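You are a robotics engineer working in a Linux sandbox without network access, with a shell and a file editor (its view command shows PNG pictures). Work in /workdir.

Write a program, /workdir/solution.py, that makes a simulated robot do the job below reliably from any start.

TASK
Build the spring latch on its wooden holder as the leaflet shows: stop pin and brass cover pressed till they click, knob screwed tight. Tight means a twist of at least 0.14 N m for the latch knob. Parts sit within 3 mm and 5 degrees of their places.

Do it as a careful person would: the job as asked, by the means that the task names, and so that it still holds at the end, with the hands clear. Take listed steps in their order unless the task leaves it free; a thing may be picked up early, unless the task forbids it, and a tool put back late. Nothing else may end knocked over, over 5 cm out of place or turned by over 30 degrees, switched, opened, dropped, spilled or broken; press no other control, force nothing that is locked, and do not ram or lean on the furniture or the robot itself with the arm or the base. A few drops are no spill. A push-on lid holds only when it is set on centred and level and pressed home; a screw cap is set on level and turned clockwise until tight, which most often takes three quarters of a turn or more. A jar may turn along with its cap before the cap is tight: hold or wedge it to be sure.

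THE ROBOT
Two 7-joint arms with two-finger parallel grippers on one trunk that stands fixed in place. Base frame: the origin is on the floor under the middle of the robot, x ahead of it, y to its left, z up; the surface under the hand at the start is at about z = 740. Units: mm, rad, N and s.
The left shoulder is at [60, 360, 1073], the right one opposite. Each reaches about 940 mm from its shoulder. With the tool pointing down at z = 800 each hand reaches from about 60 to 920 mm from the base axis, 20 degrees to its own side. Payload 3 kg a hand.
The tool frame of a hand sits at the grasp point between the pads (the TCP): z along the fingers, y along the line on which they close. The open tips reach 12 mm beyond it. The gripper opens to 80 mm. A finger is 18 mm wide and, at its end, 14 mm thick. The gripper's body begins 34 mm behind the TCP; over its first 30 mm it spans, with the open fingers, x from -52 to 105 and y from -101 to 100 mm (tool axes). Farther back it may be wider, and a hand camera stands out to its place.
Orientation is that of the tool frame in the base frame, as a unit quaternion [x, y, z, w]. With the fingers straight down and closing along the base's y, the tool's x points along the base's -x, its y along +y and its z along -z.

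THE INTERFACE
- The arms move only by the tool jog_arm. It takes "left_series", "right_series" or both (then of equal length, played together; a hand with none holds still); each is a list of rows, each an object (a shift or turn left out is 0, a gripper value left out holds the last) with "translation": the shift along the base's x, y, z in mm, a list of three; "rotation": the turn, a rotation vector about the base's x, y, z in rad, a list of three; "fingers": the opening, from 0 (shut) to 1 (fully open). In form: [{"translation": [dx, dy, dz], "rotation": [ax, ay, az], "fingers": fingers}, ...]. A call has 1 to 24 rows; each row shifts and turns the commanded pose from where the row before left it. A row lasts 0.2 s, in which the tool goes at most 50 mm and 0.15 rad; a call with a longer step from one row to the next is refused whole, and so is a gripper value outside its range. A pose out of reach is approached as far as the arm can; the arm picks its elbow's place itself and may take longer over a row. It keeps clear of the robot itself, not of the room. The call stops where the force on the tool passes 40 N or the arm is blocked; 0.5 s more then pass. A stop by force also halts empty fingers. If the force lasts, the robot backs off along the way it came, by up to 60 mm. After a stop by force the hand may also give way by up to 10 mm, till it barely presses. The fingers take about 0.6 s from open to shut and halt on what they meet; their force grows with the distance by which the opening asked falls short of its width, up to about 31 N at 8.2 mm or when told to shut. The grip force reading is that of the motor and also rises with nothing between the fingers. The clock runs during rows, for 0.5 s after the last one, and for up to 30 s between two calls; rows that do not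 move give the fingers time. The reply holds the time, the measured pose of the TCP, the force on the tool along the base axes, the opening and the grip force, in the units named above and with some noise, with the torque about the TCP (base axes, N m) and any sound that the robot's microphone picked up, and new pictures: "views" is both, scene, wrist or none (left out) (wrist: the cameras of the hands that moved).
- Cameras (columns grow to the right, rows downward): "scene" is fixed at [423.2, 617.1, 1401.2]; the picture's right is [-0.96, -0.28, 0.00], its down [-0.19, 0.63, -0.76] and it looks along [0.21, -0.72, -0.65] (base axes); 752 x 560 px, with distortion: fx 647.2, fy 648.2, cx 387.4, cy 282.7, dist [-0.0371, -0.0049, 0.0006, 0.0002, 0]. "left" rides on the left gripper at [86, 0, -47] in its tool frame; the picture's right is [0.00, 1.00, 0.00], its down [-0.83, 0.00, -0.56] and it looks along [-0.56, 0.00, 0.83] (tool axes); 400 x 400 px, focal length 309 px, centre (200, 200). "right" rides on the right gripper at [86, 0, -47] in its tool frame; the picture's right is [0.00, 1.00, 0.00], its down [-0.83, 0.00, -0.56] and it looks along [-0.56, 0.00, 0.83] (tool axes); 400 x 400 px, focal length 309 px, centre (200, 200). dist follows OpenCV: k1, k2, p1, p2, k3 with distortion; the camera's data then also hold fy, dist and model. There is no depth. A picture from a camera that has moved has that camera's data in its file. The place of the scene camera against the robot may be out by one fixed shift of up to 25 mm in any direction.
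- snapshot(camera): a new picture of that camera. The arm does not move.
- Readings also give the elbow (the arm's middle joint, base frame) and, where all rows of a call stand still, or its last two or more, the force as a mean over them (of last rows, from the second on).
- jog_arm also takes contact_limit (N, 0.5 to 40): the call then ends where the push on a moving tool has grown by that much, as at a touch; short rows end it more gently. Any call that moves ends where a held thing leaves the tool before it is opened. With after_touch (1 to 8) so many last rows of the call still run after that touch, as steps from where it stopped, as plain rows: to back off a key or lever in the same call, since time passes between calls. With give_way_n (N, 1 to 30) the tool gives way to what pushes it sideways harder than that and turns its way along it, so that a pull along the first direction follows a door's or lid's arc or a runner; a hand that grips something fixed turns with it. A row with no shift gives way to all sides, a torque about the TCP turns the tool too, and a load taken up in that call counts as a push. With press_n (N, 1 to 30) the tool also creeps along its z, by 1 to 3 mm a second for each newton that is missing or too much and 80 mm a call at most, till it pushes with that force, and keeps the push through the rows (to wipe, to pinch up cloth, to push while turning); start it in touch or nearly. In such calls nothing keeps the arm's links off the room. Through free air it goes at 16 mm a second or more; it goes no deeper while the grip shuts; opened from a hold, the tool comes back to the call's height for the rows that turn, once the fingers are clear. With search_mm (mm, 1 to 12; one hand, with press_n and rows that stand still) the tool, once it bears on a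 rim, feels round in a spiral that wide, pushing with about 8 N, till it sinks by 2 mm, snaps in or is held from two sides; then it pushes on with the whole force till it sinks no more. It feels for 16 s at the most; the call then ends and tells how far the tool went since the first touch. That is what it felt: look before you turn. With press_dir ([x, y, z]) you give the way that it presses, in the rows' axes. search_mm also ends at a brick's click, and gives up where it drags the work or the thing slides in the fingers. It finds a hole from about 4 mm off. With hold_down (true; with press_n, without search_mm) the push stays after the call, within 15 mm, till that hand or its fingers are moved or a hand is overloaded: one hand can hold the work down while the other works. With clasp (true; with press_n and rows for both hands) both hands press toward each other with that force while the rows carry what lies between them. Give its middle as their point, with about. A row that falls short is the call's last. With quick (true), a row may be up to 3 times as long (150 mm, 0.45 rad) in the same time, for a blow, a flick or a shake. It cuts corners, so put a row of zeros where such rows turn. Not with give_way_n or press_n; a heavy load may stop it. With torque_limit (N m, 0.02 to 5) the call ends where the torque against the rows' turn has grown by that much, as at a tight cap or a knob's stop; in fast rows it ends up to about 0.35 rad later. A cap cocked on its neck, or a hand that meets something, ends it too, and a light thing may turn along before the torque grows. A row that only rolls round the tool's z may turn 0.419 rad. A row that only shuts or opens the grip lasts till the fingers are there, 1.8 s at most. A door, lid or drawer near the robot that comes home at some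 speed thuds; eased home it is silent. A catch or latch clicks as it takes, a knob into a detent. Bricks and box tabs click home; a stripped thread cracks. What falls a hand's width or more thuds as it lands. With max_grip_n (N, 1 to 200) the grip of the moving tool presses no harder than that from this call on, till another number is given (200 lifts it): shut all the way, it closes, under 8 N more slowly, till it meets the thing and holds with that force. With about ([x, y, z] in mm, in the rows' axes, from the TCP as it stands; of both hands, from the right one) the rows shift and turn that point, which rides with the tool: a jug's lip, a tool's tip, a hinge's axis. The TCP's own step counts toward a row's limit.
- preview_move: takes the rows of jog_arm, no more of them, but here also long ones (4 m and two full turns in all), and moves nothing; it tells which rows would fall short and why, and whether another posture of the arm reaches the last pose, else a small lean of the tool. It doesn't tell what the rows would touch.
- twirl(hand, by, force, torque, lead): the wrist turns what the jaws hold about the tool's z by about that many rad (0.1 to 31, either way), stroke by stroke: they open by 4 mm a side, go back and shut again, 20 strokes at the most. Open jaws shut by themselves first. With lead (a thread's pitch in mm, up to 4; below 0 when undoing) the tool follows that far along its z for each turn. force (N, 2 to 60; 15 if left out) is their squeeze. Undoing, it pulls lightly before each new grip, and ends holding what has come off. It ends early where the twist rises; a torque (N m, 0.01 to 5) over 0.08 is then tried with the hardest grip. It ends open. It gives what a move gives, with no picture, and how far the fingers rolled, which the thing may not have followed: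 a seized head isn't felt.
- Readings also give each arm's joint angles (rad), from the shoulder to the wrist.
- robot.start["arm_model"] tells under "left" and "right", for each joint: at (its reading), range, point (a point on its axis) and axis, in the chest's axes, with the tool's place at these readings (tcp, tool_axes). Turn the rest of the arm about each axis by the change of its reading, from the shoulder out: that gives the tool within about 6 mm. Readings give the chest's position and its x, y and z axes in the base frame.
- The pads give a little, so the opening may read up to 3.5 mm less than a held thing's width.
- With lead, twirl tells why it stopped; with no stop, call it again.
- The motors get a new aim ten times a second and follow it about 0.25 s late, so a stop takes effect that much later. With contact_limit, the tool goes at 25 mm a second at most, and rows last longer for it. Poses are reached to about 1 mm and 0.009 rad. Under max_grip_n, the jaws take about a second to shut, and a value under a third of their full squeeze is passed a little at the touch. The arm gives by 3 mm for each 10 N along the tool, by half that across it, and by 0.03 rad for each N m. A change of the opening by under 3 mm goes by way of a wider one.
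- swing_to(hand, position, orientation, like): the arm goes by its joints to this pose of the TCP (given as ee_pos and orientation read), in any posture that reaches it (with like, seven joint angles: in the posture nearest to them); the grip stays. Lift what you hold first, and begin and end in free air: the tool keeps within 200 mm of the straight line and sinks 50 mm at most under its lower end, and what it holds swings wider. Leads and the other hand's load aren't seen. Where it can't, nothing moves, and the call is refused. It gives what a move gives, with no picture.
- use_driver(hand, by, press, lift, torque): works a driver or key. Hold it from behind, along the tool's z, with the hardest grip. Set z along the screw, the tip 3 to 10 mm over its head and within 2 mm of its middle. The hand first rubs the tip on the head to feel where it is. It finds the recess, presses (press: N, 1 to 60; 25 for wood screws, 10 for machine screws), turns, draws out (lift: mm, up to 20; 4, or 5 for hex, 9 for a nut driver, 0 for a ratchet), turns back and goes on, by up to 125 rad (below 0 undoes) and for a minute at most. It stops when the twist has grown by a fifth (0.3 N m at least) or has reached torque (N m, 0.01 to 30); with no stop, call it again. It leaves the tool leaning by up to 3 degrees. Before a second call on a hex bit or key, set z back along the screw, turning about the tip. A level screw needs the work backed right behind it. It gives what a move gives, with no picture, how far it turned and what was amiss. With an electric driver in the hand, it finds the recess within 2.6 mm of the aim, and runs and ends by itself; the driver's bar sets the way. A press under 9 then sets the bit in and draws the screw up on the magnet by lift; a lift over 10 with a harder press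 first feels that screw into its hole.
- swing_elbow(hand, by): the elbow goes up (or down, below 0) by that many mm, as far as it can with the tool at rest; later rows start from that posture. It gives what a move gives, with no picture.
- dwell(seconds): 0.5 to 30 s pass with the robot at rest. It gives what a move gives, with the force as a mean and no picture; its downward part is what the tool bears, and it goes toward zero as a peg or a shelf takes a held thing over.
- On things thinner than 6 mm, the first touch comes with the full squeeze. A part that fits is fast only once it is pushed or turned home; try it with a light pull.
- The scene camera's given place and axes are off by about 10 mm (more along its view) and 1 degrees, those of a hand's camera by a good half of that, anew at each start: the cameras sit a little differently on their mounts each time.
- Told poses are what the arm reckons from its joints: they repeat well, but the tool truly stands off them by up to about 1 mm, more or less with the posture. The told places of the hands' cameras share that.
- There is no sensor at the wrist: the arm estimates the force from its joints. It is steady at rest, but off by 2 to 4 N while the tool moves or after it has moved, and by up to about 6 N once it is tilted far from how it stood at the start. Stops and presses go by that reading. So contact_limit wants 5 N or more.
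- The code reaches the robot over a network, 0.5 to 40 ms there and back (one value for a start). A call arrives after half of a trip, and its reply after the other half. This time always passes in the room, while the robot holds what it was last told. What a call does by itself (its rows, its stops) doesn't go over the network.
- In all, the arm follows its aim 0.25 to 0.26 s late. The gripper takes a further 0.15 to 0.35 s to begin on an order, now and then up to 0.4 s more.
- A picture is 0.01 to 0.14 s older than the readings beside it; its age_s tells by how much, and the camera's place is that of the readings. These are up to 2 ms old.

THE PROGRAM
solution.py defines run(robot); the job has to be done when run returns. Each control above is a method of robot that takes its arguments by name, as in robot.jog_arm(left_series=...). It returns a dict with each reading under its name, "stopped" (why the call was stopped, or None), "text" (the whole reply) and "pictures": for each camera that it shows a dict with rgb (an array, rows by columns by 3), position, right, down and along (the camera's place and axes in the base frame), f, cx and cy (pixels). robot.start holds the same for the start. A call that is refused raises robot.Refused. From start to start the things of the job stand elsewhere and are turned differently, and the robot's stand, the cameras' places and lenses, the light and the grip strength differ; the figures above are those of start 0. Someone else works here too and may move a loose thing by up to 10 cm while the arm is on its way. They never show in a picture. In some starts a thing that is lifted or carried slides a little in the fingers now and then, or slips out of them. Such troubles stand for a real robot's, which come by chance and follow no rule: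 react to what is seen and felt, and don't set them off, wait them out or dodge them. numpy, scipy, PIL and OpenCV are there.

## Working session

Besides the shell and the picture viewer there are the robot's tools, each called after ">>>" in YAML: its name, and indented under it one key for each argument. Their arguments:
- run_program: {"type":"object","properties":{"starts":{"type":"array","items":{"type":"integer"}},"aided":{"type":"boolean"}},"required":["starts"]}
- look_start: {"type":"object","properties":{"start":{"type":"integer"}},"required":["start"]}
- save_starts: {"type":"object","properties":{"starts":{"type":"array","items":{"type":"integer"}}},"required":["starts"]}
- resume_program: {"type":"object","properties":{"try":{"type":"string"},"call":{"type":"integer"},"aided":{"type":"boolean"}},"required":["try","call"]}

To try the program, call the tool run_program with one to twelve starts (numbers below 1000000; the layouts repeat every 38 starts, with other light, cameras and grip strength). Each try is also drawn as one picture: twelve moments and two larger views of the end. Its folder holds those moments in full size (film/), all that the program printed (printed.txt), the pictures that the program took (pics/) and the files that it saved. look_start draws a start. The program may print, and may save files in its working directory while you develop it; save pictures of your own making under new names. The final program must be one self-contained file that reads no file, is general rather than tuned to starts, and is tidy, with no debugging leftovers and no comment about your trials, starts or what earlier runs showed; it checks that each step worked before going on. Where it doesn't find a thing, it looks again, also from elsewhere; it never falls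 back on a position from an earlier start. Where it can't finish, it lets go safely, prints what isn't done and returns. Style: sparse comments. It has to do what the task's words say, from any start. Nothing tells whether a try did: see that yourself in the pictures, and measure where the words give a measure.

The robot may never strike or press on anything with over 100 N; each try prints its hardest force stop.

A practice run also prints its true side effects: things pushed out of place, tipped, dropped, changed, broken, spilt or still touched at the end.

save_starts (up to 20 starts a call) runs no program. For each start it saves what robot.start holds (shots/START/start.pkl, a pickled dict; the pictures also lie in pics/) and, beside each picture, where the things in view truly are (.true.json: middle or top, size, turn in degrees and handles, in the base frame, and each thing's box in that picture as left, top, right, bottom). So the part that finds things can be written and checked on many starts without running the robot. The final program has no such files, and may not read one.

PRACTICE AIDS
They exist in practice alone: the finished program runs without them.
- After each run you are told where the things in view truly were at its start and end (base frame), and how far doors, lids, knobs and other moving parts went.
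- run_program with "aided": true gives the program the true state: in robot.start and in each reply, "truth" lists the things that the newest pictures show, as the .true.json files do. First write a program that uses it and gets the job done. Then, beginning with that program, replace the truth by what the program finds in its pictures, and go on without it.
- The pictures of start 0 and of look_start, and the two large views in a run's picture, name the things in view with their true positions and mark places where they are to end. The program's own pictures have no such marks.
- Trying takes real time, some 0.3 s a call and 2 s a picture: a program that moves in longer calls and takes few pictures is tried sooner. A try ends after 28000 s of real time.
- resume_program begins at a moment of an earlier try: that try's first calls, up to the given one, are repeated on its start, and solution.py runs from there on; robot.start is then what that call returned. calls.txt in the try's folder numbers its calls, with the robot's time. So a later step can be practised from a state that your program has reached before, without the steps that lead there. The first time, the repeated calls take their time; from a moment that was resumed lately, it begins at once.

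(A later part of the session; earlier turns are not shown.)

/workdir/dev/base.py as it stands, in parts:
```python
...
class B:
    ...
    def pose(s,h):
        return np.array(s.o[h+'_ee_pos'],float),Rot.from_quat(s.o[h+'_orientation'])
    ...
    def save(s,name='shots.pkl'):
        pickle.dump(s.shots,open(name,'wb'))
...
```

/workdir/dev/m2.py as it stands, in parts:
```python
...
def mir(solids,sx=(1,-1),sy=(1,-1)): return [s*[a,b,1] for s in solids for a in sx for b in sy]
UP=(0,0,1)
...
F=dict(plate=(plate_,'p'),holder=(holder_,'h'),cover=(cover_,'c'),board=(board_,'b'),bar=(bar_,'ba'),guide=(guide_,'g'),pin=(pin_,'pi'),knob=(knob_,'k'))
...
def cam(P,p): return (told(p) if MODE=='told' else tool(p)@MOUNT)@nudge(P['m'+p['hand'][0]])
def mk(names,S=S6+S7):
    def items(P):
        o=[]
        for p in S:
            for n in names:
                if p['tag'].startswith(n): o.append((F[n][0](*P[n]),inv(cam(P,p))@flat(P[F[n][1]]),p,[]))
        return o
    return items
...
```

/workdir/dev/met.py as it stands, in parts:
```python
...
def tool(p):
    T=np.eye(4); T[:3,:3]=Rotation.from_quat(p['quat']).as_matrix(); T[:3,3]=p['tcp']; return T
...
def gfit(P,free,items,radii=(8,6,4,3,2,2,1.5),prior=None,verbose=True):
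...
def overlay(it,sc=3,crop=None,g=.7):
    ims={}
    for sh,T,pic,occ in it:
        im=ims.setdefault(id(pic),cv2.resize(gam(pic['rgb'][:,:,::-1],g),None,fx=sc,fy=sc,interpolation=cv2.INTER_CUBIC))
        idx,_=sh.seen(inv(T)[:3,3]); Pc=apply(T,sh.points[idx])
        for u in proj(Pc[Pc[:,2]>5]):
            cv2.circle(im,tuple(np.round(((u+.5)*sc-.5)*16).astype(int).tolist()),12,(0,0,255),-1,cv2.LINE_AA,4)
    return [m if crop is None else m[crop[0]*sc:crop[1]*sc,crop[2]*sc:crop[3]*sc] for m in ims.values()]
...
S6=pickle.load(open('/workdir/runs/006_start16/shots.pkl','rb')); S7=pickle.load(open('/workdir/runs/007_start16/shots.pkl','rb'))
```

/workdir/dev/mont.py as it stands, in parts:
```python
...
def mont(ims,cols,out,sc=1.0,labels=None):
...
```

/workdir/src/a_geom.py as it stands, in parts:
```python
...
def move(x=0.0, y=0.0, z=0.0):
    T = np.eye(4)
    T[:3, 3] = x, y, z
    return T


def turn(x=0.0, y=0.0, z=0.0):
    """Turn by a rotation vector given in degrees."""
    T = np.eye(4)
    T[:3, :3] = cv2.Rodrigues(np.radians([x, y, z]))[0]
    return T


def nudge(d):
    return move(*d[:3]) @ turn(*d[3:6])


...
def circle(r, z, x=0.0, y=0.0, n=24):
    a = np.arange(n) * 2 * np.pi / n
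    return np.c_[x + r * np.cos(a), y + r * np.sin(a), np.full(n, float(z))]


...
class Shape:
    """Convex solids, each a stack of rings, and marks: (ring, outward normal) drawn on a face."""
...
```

View /workdir/dev/v.png

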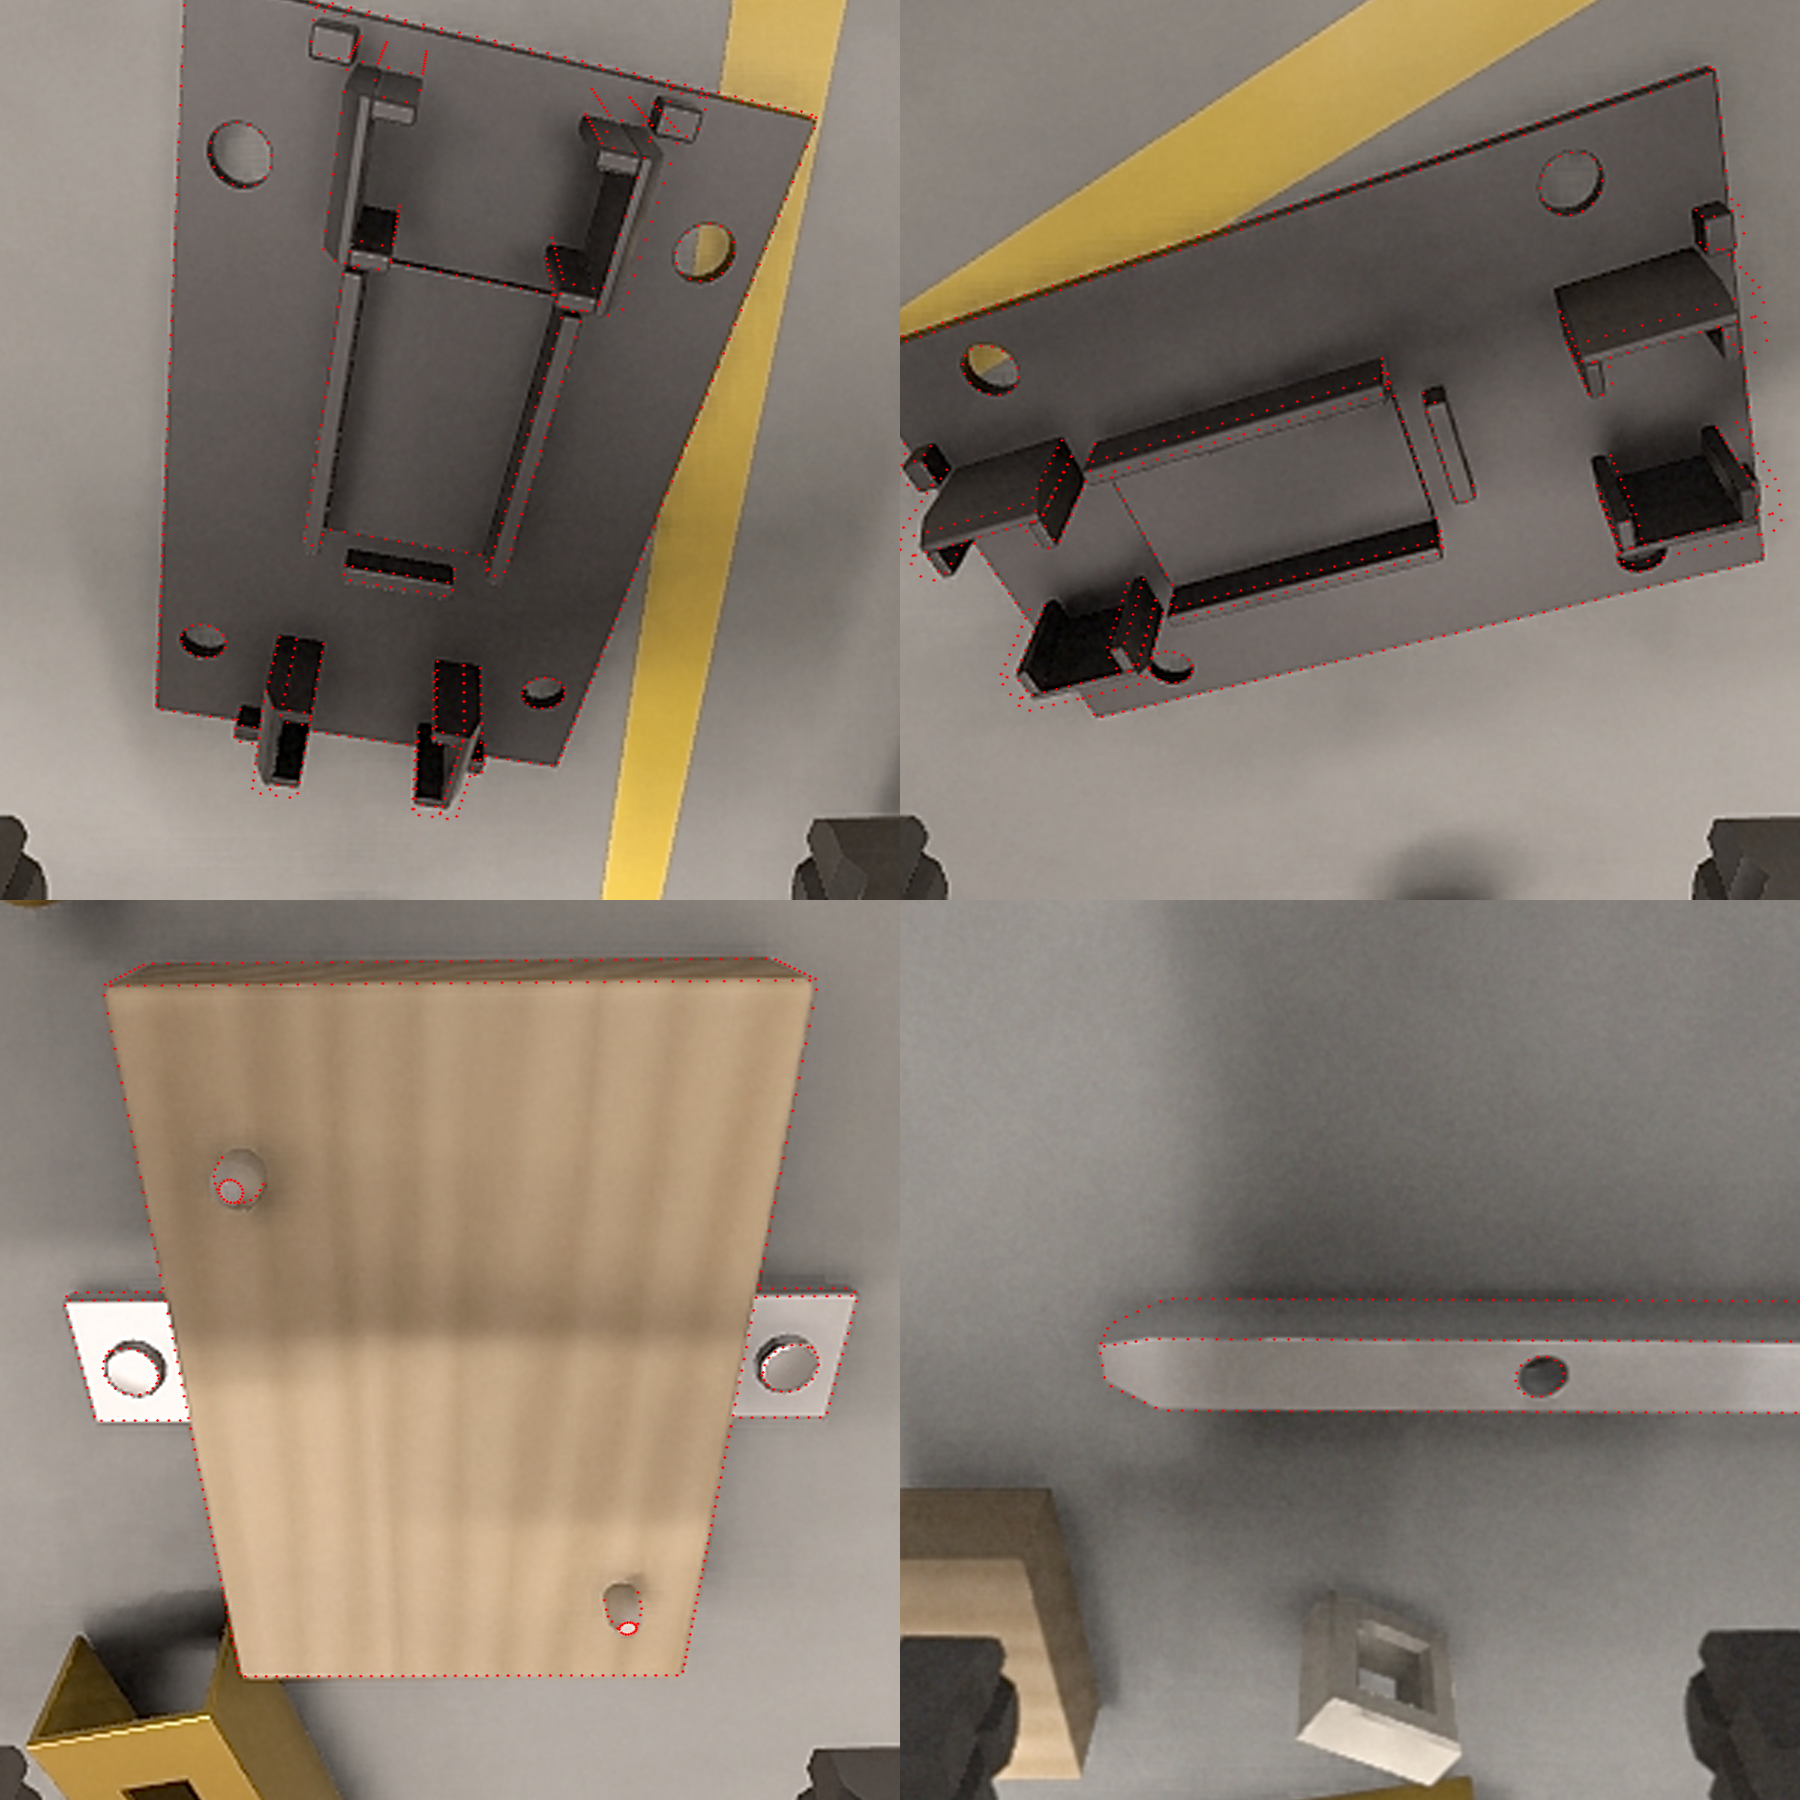

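```bash
cd /workdir; cat > dev/m4.py <<'E'
__name__='x'
exec(open('/workdir/dev/m2.py').read())
P=pickle.load(open('dev/P2.pkl','rb'))
@lru_cache(200)
def plate_(t,hx,hy,hr,p0,p1,f0,f1,wi,wo,fy,ph,b0,b1,by0,by1,bh,c0,c1,ri,ro,rh,fh,s0,s1,sy,sh,wo2,ph2):
    return Shape([box(-55,55,-35,35,0,t)]+mir([np.concatenate([box(p0,p1,wi,wo,t,ph2),box(p0,p1,wi,wo2,ph,ph)[:1]]),box(p0,f0,fy,wi,t,ph),box(f1,p1,fy,wi,t,ph),box(b0,b1,by0,by1,t,bh)])+mir([box(c0,c1,ri,ro,t,rh)],(1,))+[box(c0,c1,-ri,ri,t,fh),box(s0,s1,-sy,sy,t,sh)],[(circle(hr,t,a*hx,b*hy,16),UP) for a in (1,-1) for b in (1,-1)],step=1)
F['plate']=(plate_,'p')
P['plate']=[3,38,28,3.6,33.7,50.3,35.6,48.4,13.4,16,9.2,19,50.4,53.4,16.5,20.5,7.5,-29.7,11,11.8,13.8,10,4.6,14.7,17.3,8,7.5,14.6,15.5]
P=gfit(P,['plate','p','ml'],mk(['plate']),(2,2,2,1.5,1.5,1),prior={'ml':.3,'p':.3,'plate':1})
print(dict(zip('t,hx,hy,hr,p0,p1,f0,f1,wi,wo,fy,ph,b0,b1,by0,by1,bh,c0,c1,ri,ro,rh,fh,s0,s1,sy,sh,wo2,ph2'.split(','),P['plate'].round(2).tolist())))
ims=overlay(mk(['plate'],[S6[3]])(P),6,(80,200,215,365),.45)+overlay(mk(['plate'],[S6[0]])(P),6,(30,150,125,275),.45)
ims+=[cv2.resize(gam(S6[3]['rgb'][80:200,215:365,::-1],.45),None,fx=6,fy=6,interpolation=cv2.INTER_CUBIC),cv2.resize(gam(S6[0]['rgb'][30:150,125:275,::-1],.45),None,fx=6,fy=6,interpolation=cv2.INTER_CUBIC)]
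mont(ims,2,'dev/v.png')
# finger corners
for i,hand in ((9,'l'),(11,'l'),(13,'l')):
    p=S7[i]; print(p['width'])
E
time python3 dev/m4.py
```

```text
median res 0.238 n 8239
   plate [  2.97  37.97  28.03   3.65  33.74  50.3   35.54  48.62  13.54  16.37   9.14  18.78  50.81  53.94  16.51  20.91   7.85 -29.7   10.97  11.89  14.1   10.81   4.69  14.74  17.28   7.9    7.49  14.49
  15.09]
   p [676.32 283.06 740.02 -12.25]
   ml [ 4.28  1.48  1.1  -0.18 -0.51  0.21]
{'t': 2.97, 'hx': 37.97, 'hy': 28.03, 'hr': 3.65, 'p0': 33.74, 'p1': 50.3, 'f0': 35.54, 'f1': 48.62, 'wi': 13.54, 'wo': 16.37, 'fy': 9.14, 'ph': 18.78, 'b0': 50.81, 'b1': 53.94, 'by0': 16.51, 'by1': 20.91, 'bh': 7.85, 'c0': -29.7, 'c1': 10.97, 'ri': 11.89, 'ro': 14.1, 'rh': 10.81, 'fh': 4.69, 's0': 14.74, 's1': 17.28, 'sy': 7.9, 'sh': 7.49, 'wo2': 14.49, 'ph2': 15.09}
80.0
40.0
0.0
real	0m2.847s
user	0m3.792s
sys	0m0.230s
```

View /workdir/dev/v.png

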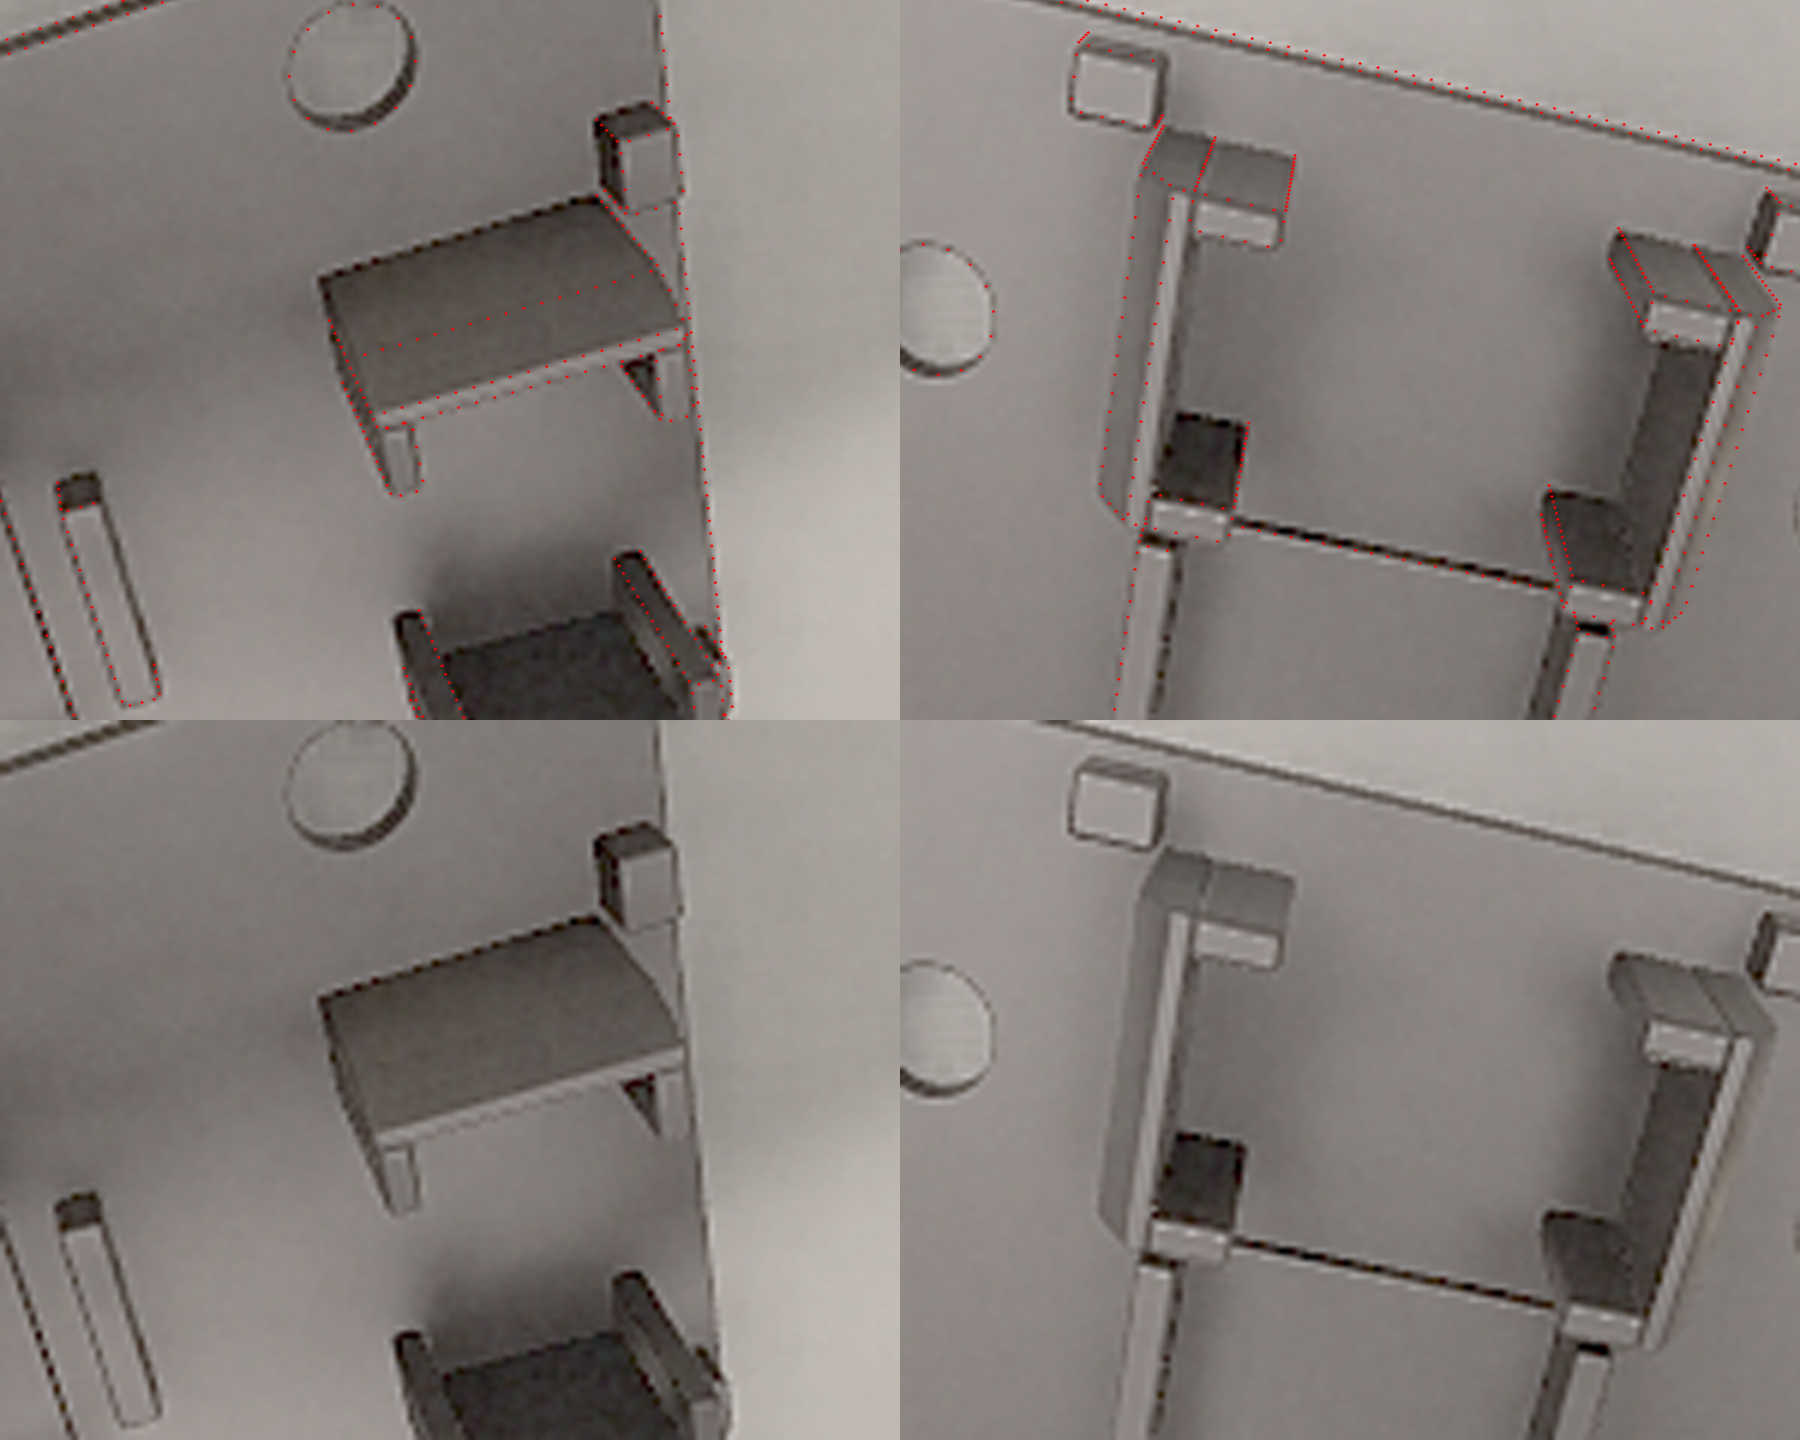

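```bash
cd /workdir; cat > dev/m5.py <<'E'
__name__='x'
exec(open('/workdir/dev/m2.py').read())
P=pickle.load(open('dev/P2.pkl','rb'))
def rect_(x,y0,y1,z): return box(-x,x,y0,y1,z,z)[0]
@lru_cache(200)
def finger_(px,px0,pt,pt0,z1,z0,mx,mt,mt0,z2,sx,a2,b2):
    return Shape([[rect_(px0,0,pt0,z0),rect_(px,0,pt,z1)],[rect_(px0,pt0,mt0,z0),rect_(mx,pt,mt,z1)],[rect_(sx,a2,b2,z2),rect_(px0,pt0,mt0,z0)],[rect_(sx,a2,b2,z2-15),rect_(sx,a2,b2,z2)]],step=1)
P['f']=[8.8,8.8,8.5,8.5,12,-6,8.8,13.5,15,-22,10,14,26]
P['fo']=np.zeros(6)
P['ml']=[4.5,1.9,1.1,-.1,-.55,.25]; P['mr']=[-.5,8.2,-11.4,-.1,.2,.45]
SF=[p for p in S7 if p['tag'].startswith('finger')]
def fit_items(S):
  def items(P):
    o=[]
    for p in S:
        C=inv(cam(P,p))@tool(p)@nudge(P['fo'])
        for a in (0,180): o.append((finger_(*P['f']),C@turn(z=a)@move(y=p['width']/2),p,[]))
    return o
  return items
if __name__=='x':
  for MODE in ('tool',):
    P['ml']=[4.63,2.6,1.0,.0,-.6,.3]; P['mr']=[-.5,7.8,-11.6,0,.2,.45]
    P=gfit(P,['f'],fit_items(SF),(6,5,4,3,2,2),prior={'f':2})
    P=gfit(P,['f','ml','mr'],fit_items(SF),(3,2,2,1.5),prior={'f':2,'ml':[.1,.1,.1,.03,.03,.03],'mr':[.1,.1,.1,.03,.03,.03]})
    ims=overlay(fit_items([SF[i] for i in (0,2,5,7)])(P),3,(250,400,50,400),.5)
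    mont(ims,2,'dev/v.png')
E
time python3 dev/m5.py
```

```text
median res 0.461 n 2667
   f [  6.19   8.81   9.81   8.13  11.64  -5.61   9.04  13.69  14.46 -20.86   8.67  14.97  26.03]
median res 0.376 n 2502
   f [  6.09   8.76   9.96   8.11  11.72  -5.67   8.74  13.89  14.38 -20.78   8.83  15.06  25.93]
   ml [ 4.65  2.63  0.94 -0.01 -0.6   0.29]
   mr [ -0.51   7.81 -11.51  -0.     0.19   0.43]
real	0m1.102s
user	0m1.482s
sys	0m0.074s
```

View /workdir/dev/v.png

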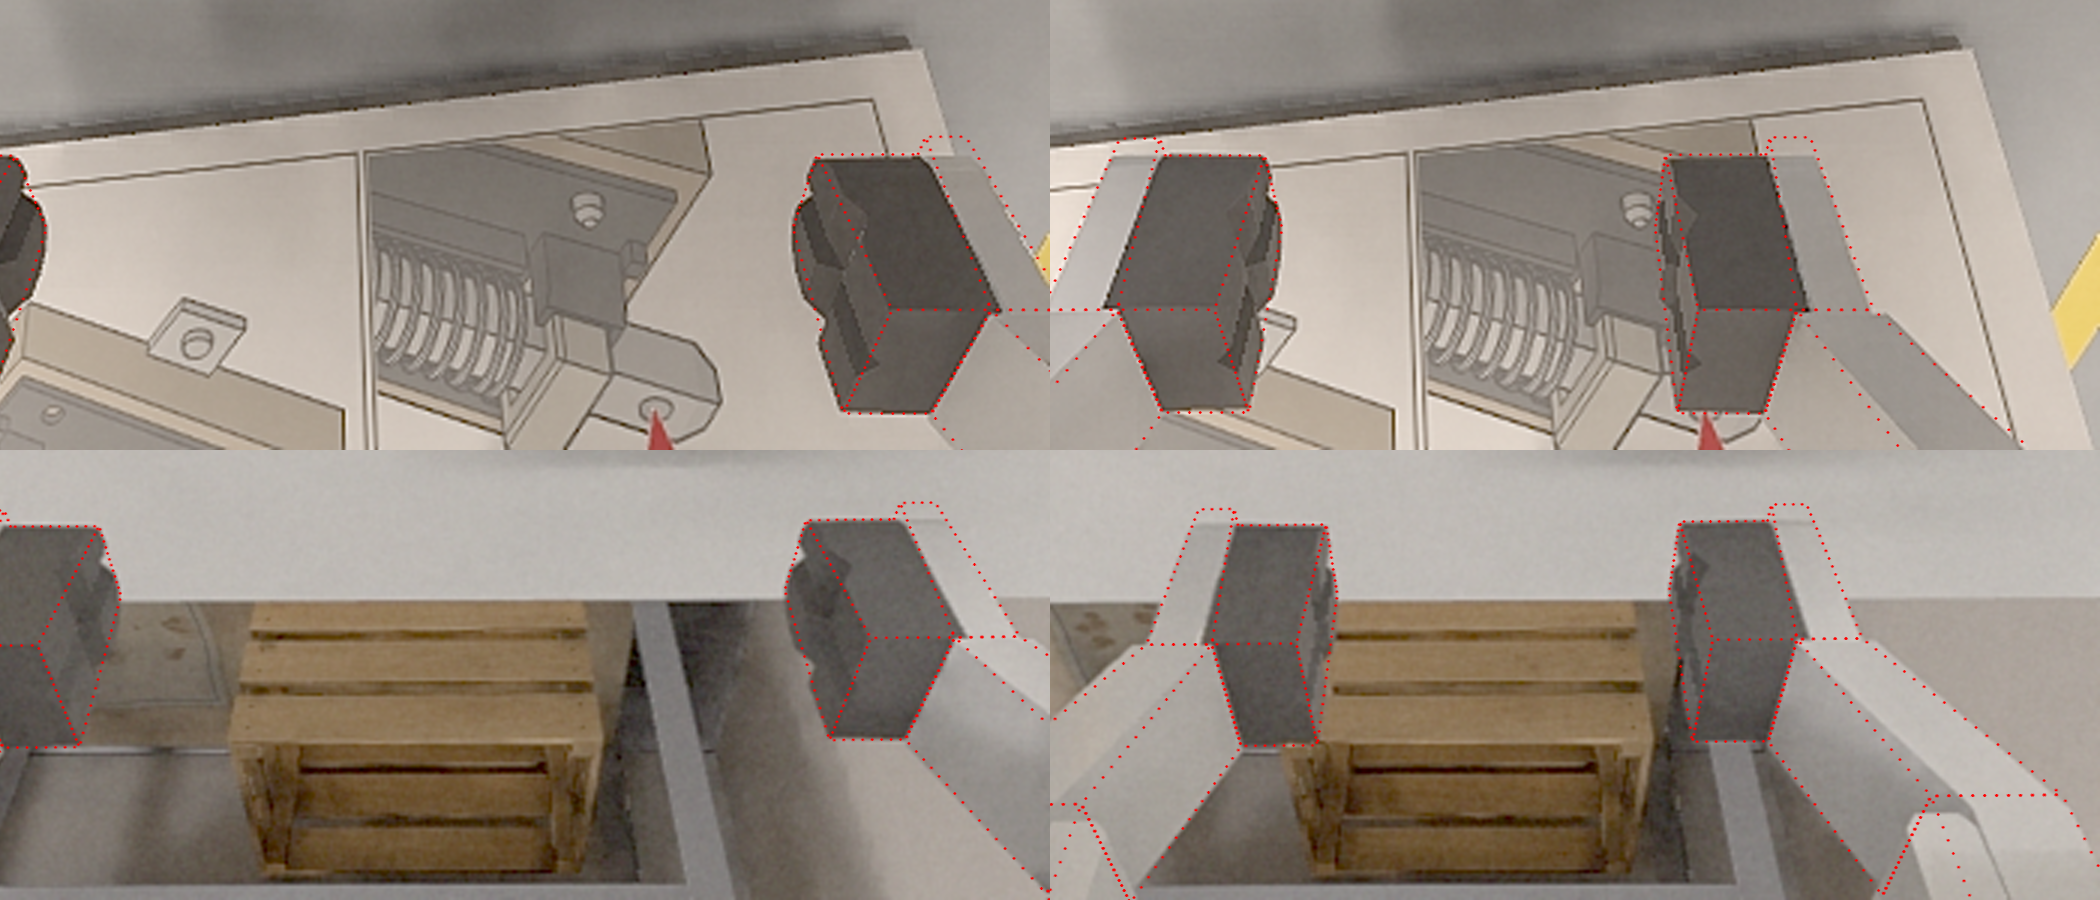

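```bash
cd /workdir; python3 - <<'E'
import re,numpy as np
s=None
for l in open('dev/lay.txt'):
    if 'scene' in l: s=int(l.split()[0]); continue
    if 'other' in l: continue
    n=l.split('[')[0].strip(); v=[float(x) for x in re.findall(r'-?\d+\.?\d*',l)]
    dl,dr=np.hypot(v[0]-60,v[1]-360),np.hypot(v[0]-60,v[1]+360)
    if min(dl,dr)>775 or min(dl,dr)<400: print(s,n,v[:2],v[6],int(dl),int(dr))
E
```

```text
0 coil spring [835.0, -35.0] 177.0 869 840
1 latch knob [823.0, -90.0] -79.0 885 809
4 coil spring [857.0, -1.0] -91.0 874 874
6 nylon guide [414.0, 191.0] -150.0 392 654
9 latch plate [838.0, 3.0] -72.0 855 858
9 stop pin [844.0, -199.0] -143.0 962 800
10 stop pin [895.0, -213.0] -148.0 1012 847
11 nylon guide [812.0, 133.0] 125.0 785 899
11 stop pin [820.0, -189.0] -162.0 937 779
12 latch plate [834.0, 193.0] 30.0 791 951
13 nylon guide [877.0, -105.0] 152.0 940 855
14 latch plate [845.0, 167.0] -69.0 808 945
15 stop pin [386.0, -171.0] 46.0 623 376
18 nylon guide [768.0, -34.0] -45.0 810 779
21 latch plate [830.0, -40.0] 118.0 867 833
21 stop pin [843.0, -154.0] 53.0 936 809
25 nylon guide [795.0, 18.0] 76.0 810 826
27 brass cover [866.0, -256.0] -142.0 1014 812
27 latch knob [838.0, -166.0] 149.0 939 801
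28 latch knob [827.0, -243.0] 41.0 975 775
28 stop pin [451.0, -311.0] 66.0 776 394
29 coil spring [873.0, 206.0] 6.0 827 990
29 latch bar [822.0, -151.0] 83.0 917 790
29 brass cover [892.0, -153.0] -91.0 977 857
30 brass cover [806.0, -27.0] -23.0 840 816
30 latch knob [809.0, 56.0] 10.0 808 856
31 brass cover [778.0, -34.0] -40.0 818 788
32 nylon guide [823.0, -76.0] 46.0 878 814
34 brass cover [842.0, 134.0] 132.0 814 924
34 latch knob [788.0, -47.0] -167.0 834 792
35 nylon guide [793.0, -83.0] -77.0 856 783
35 brass cover [830.0, -141.0] 3.0 918 800
36 nylon guide [831.0, 60.0] 130.0 827 877
37 coil spring [877.0, -24.0] -66.0 902 883
37 brass cover [835.0, -162.0] 83.0 934 799
```

```bash
cd /workdir; cat > dev/e5.py <<'E'
def run(robot):
    b=B(robot)
    def both(pl,pr,f):
        d={h:np.array(p)-b.pose(h)[0] for h,p in (('left',pl),('right',pr))}
        n=int(np.ceil(max(np.linalg.norm(v) for v in d.values())/45))
        rows={h+'_series':[{'translation':(v/n).tolist(),'fingers':f/80}]*n+[{'translation':[0,0,0]}]*2 for h,v in d.items()}
        b.o=robot.jog_arm(views='wrist',**rows)
        for h in d:
            pic=dict(b.o['pictures'][h]); pic.update(tag='survey',truth=b.o.get('truth'),hand=h,tcp=b.o[h+'_ee_pos'],quat=b.o[h+'_orientation'],width=b.o[h+'_width'],q=b.o[h+'_joint angles'])
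            b.shots.append(pic)
    both([420,300,975],[420,-100,975],50)
    both([420,100,975],[420,-300,975],50)
    both([670,100,975],[670,-300,975],80)
    both([670,300,975],[670,-100,975],80)
    b.save()
E
cat dev/base.py dev/e5.py > solution.py
```

```text
(no output)
```

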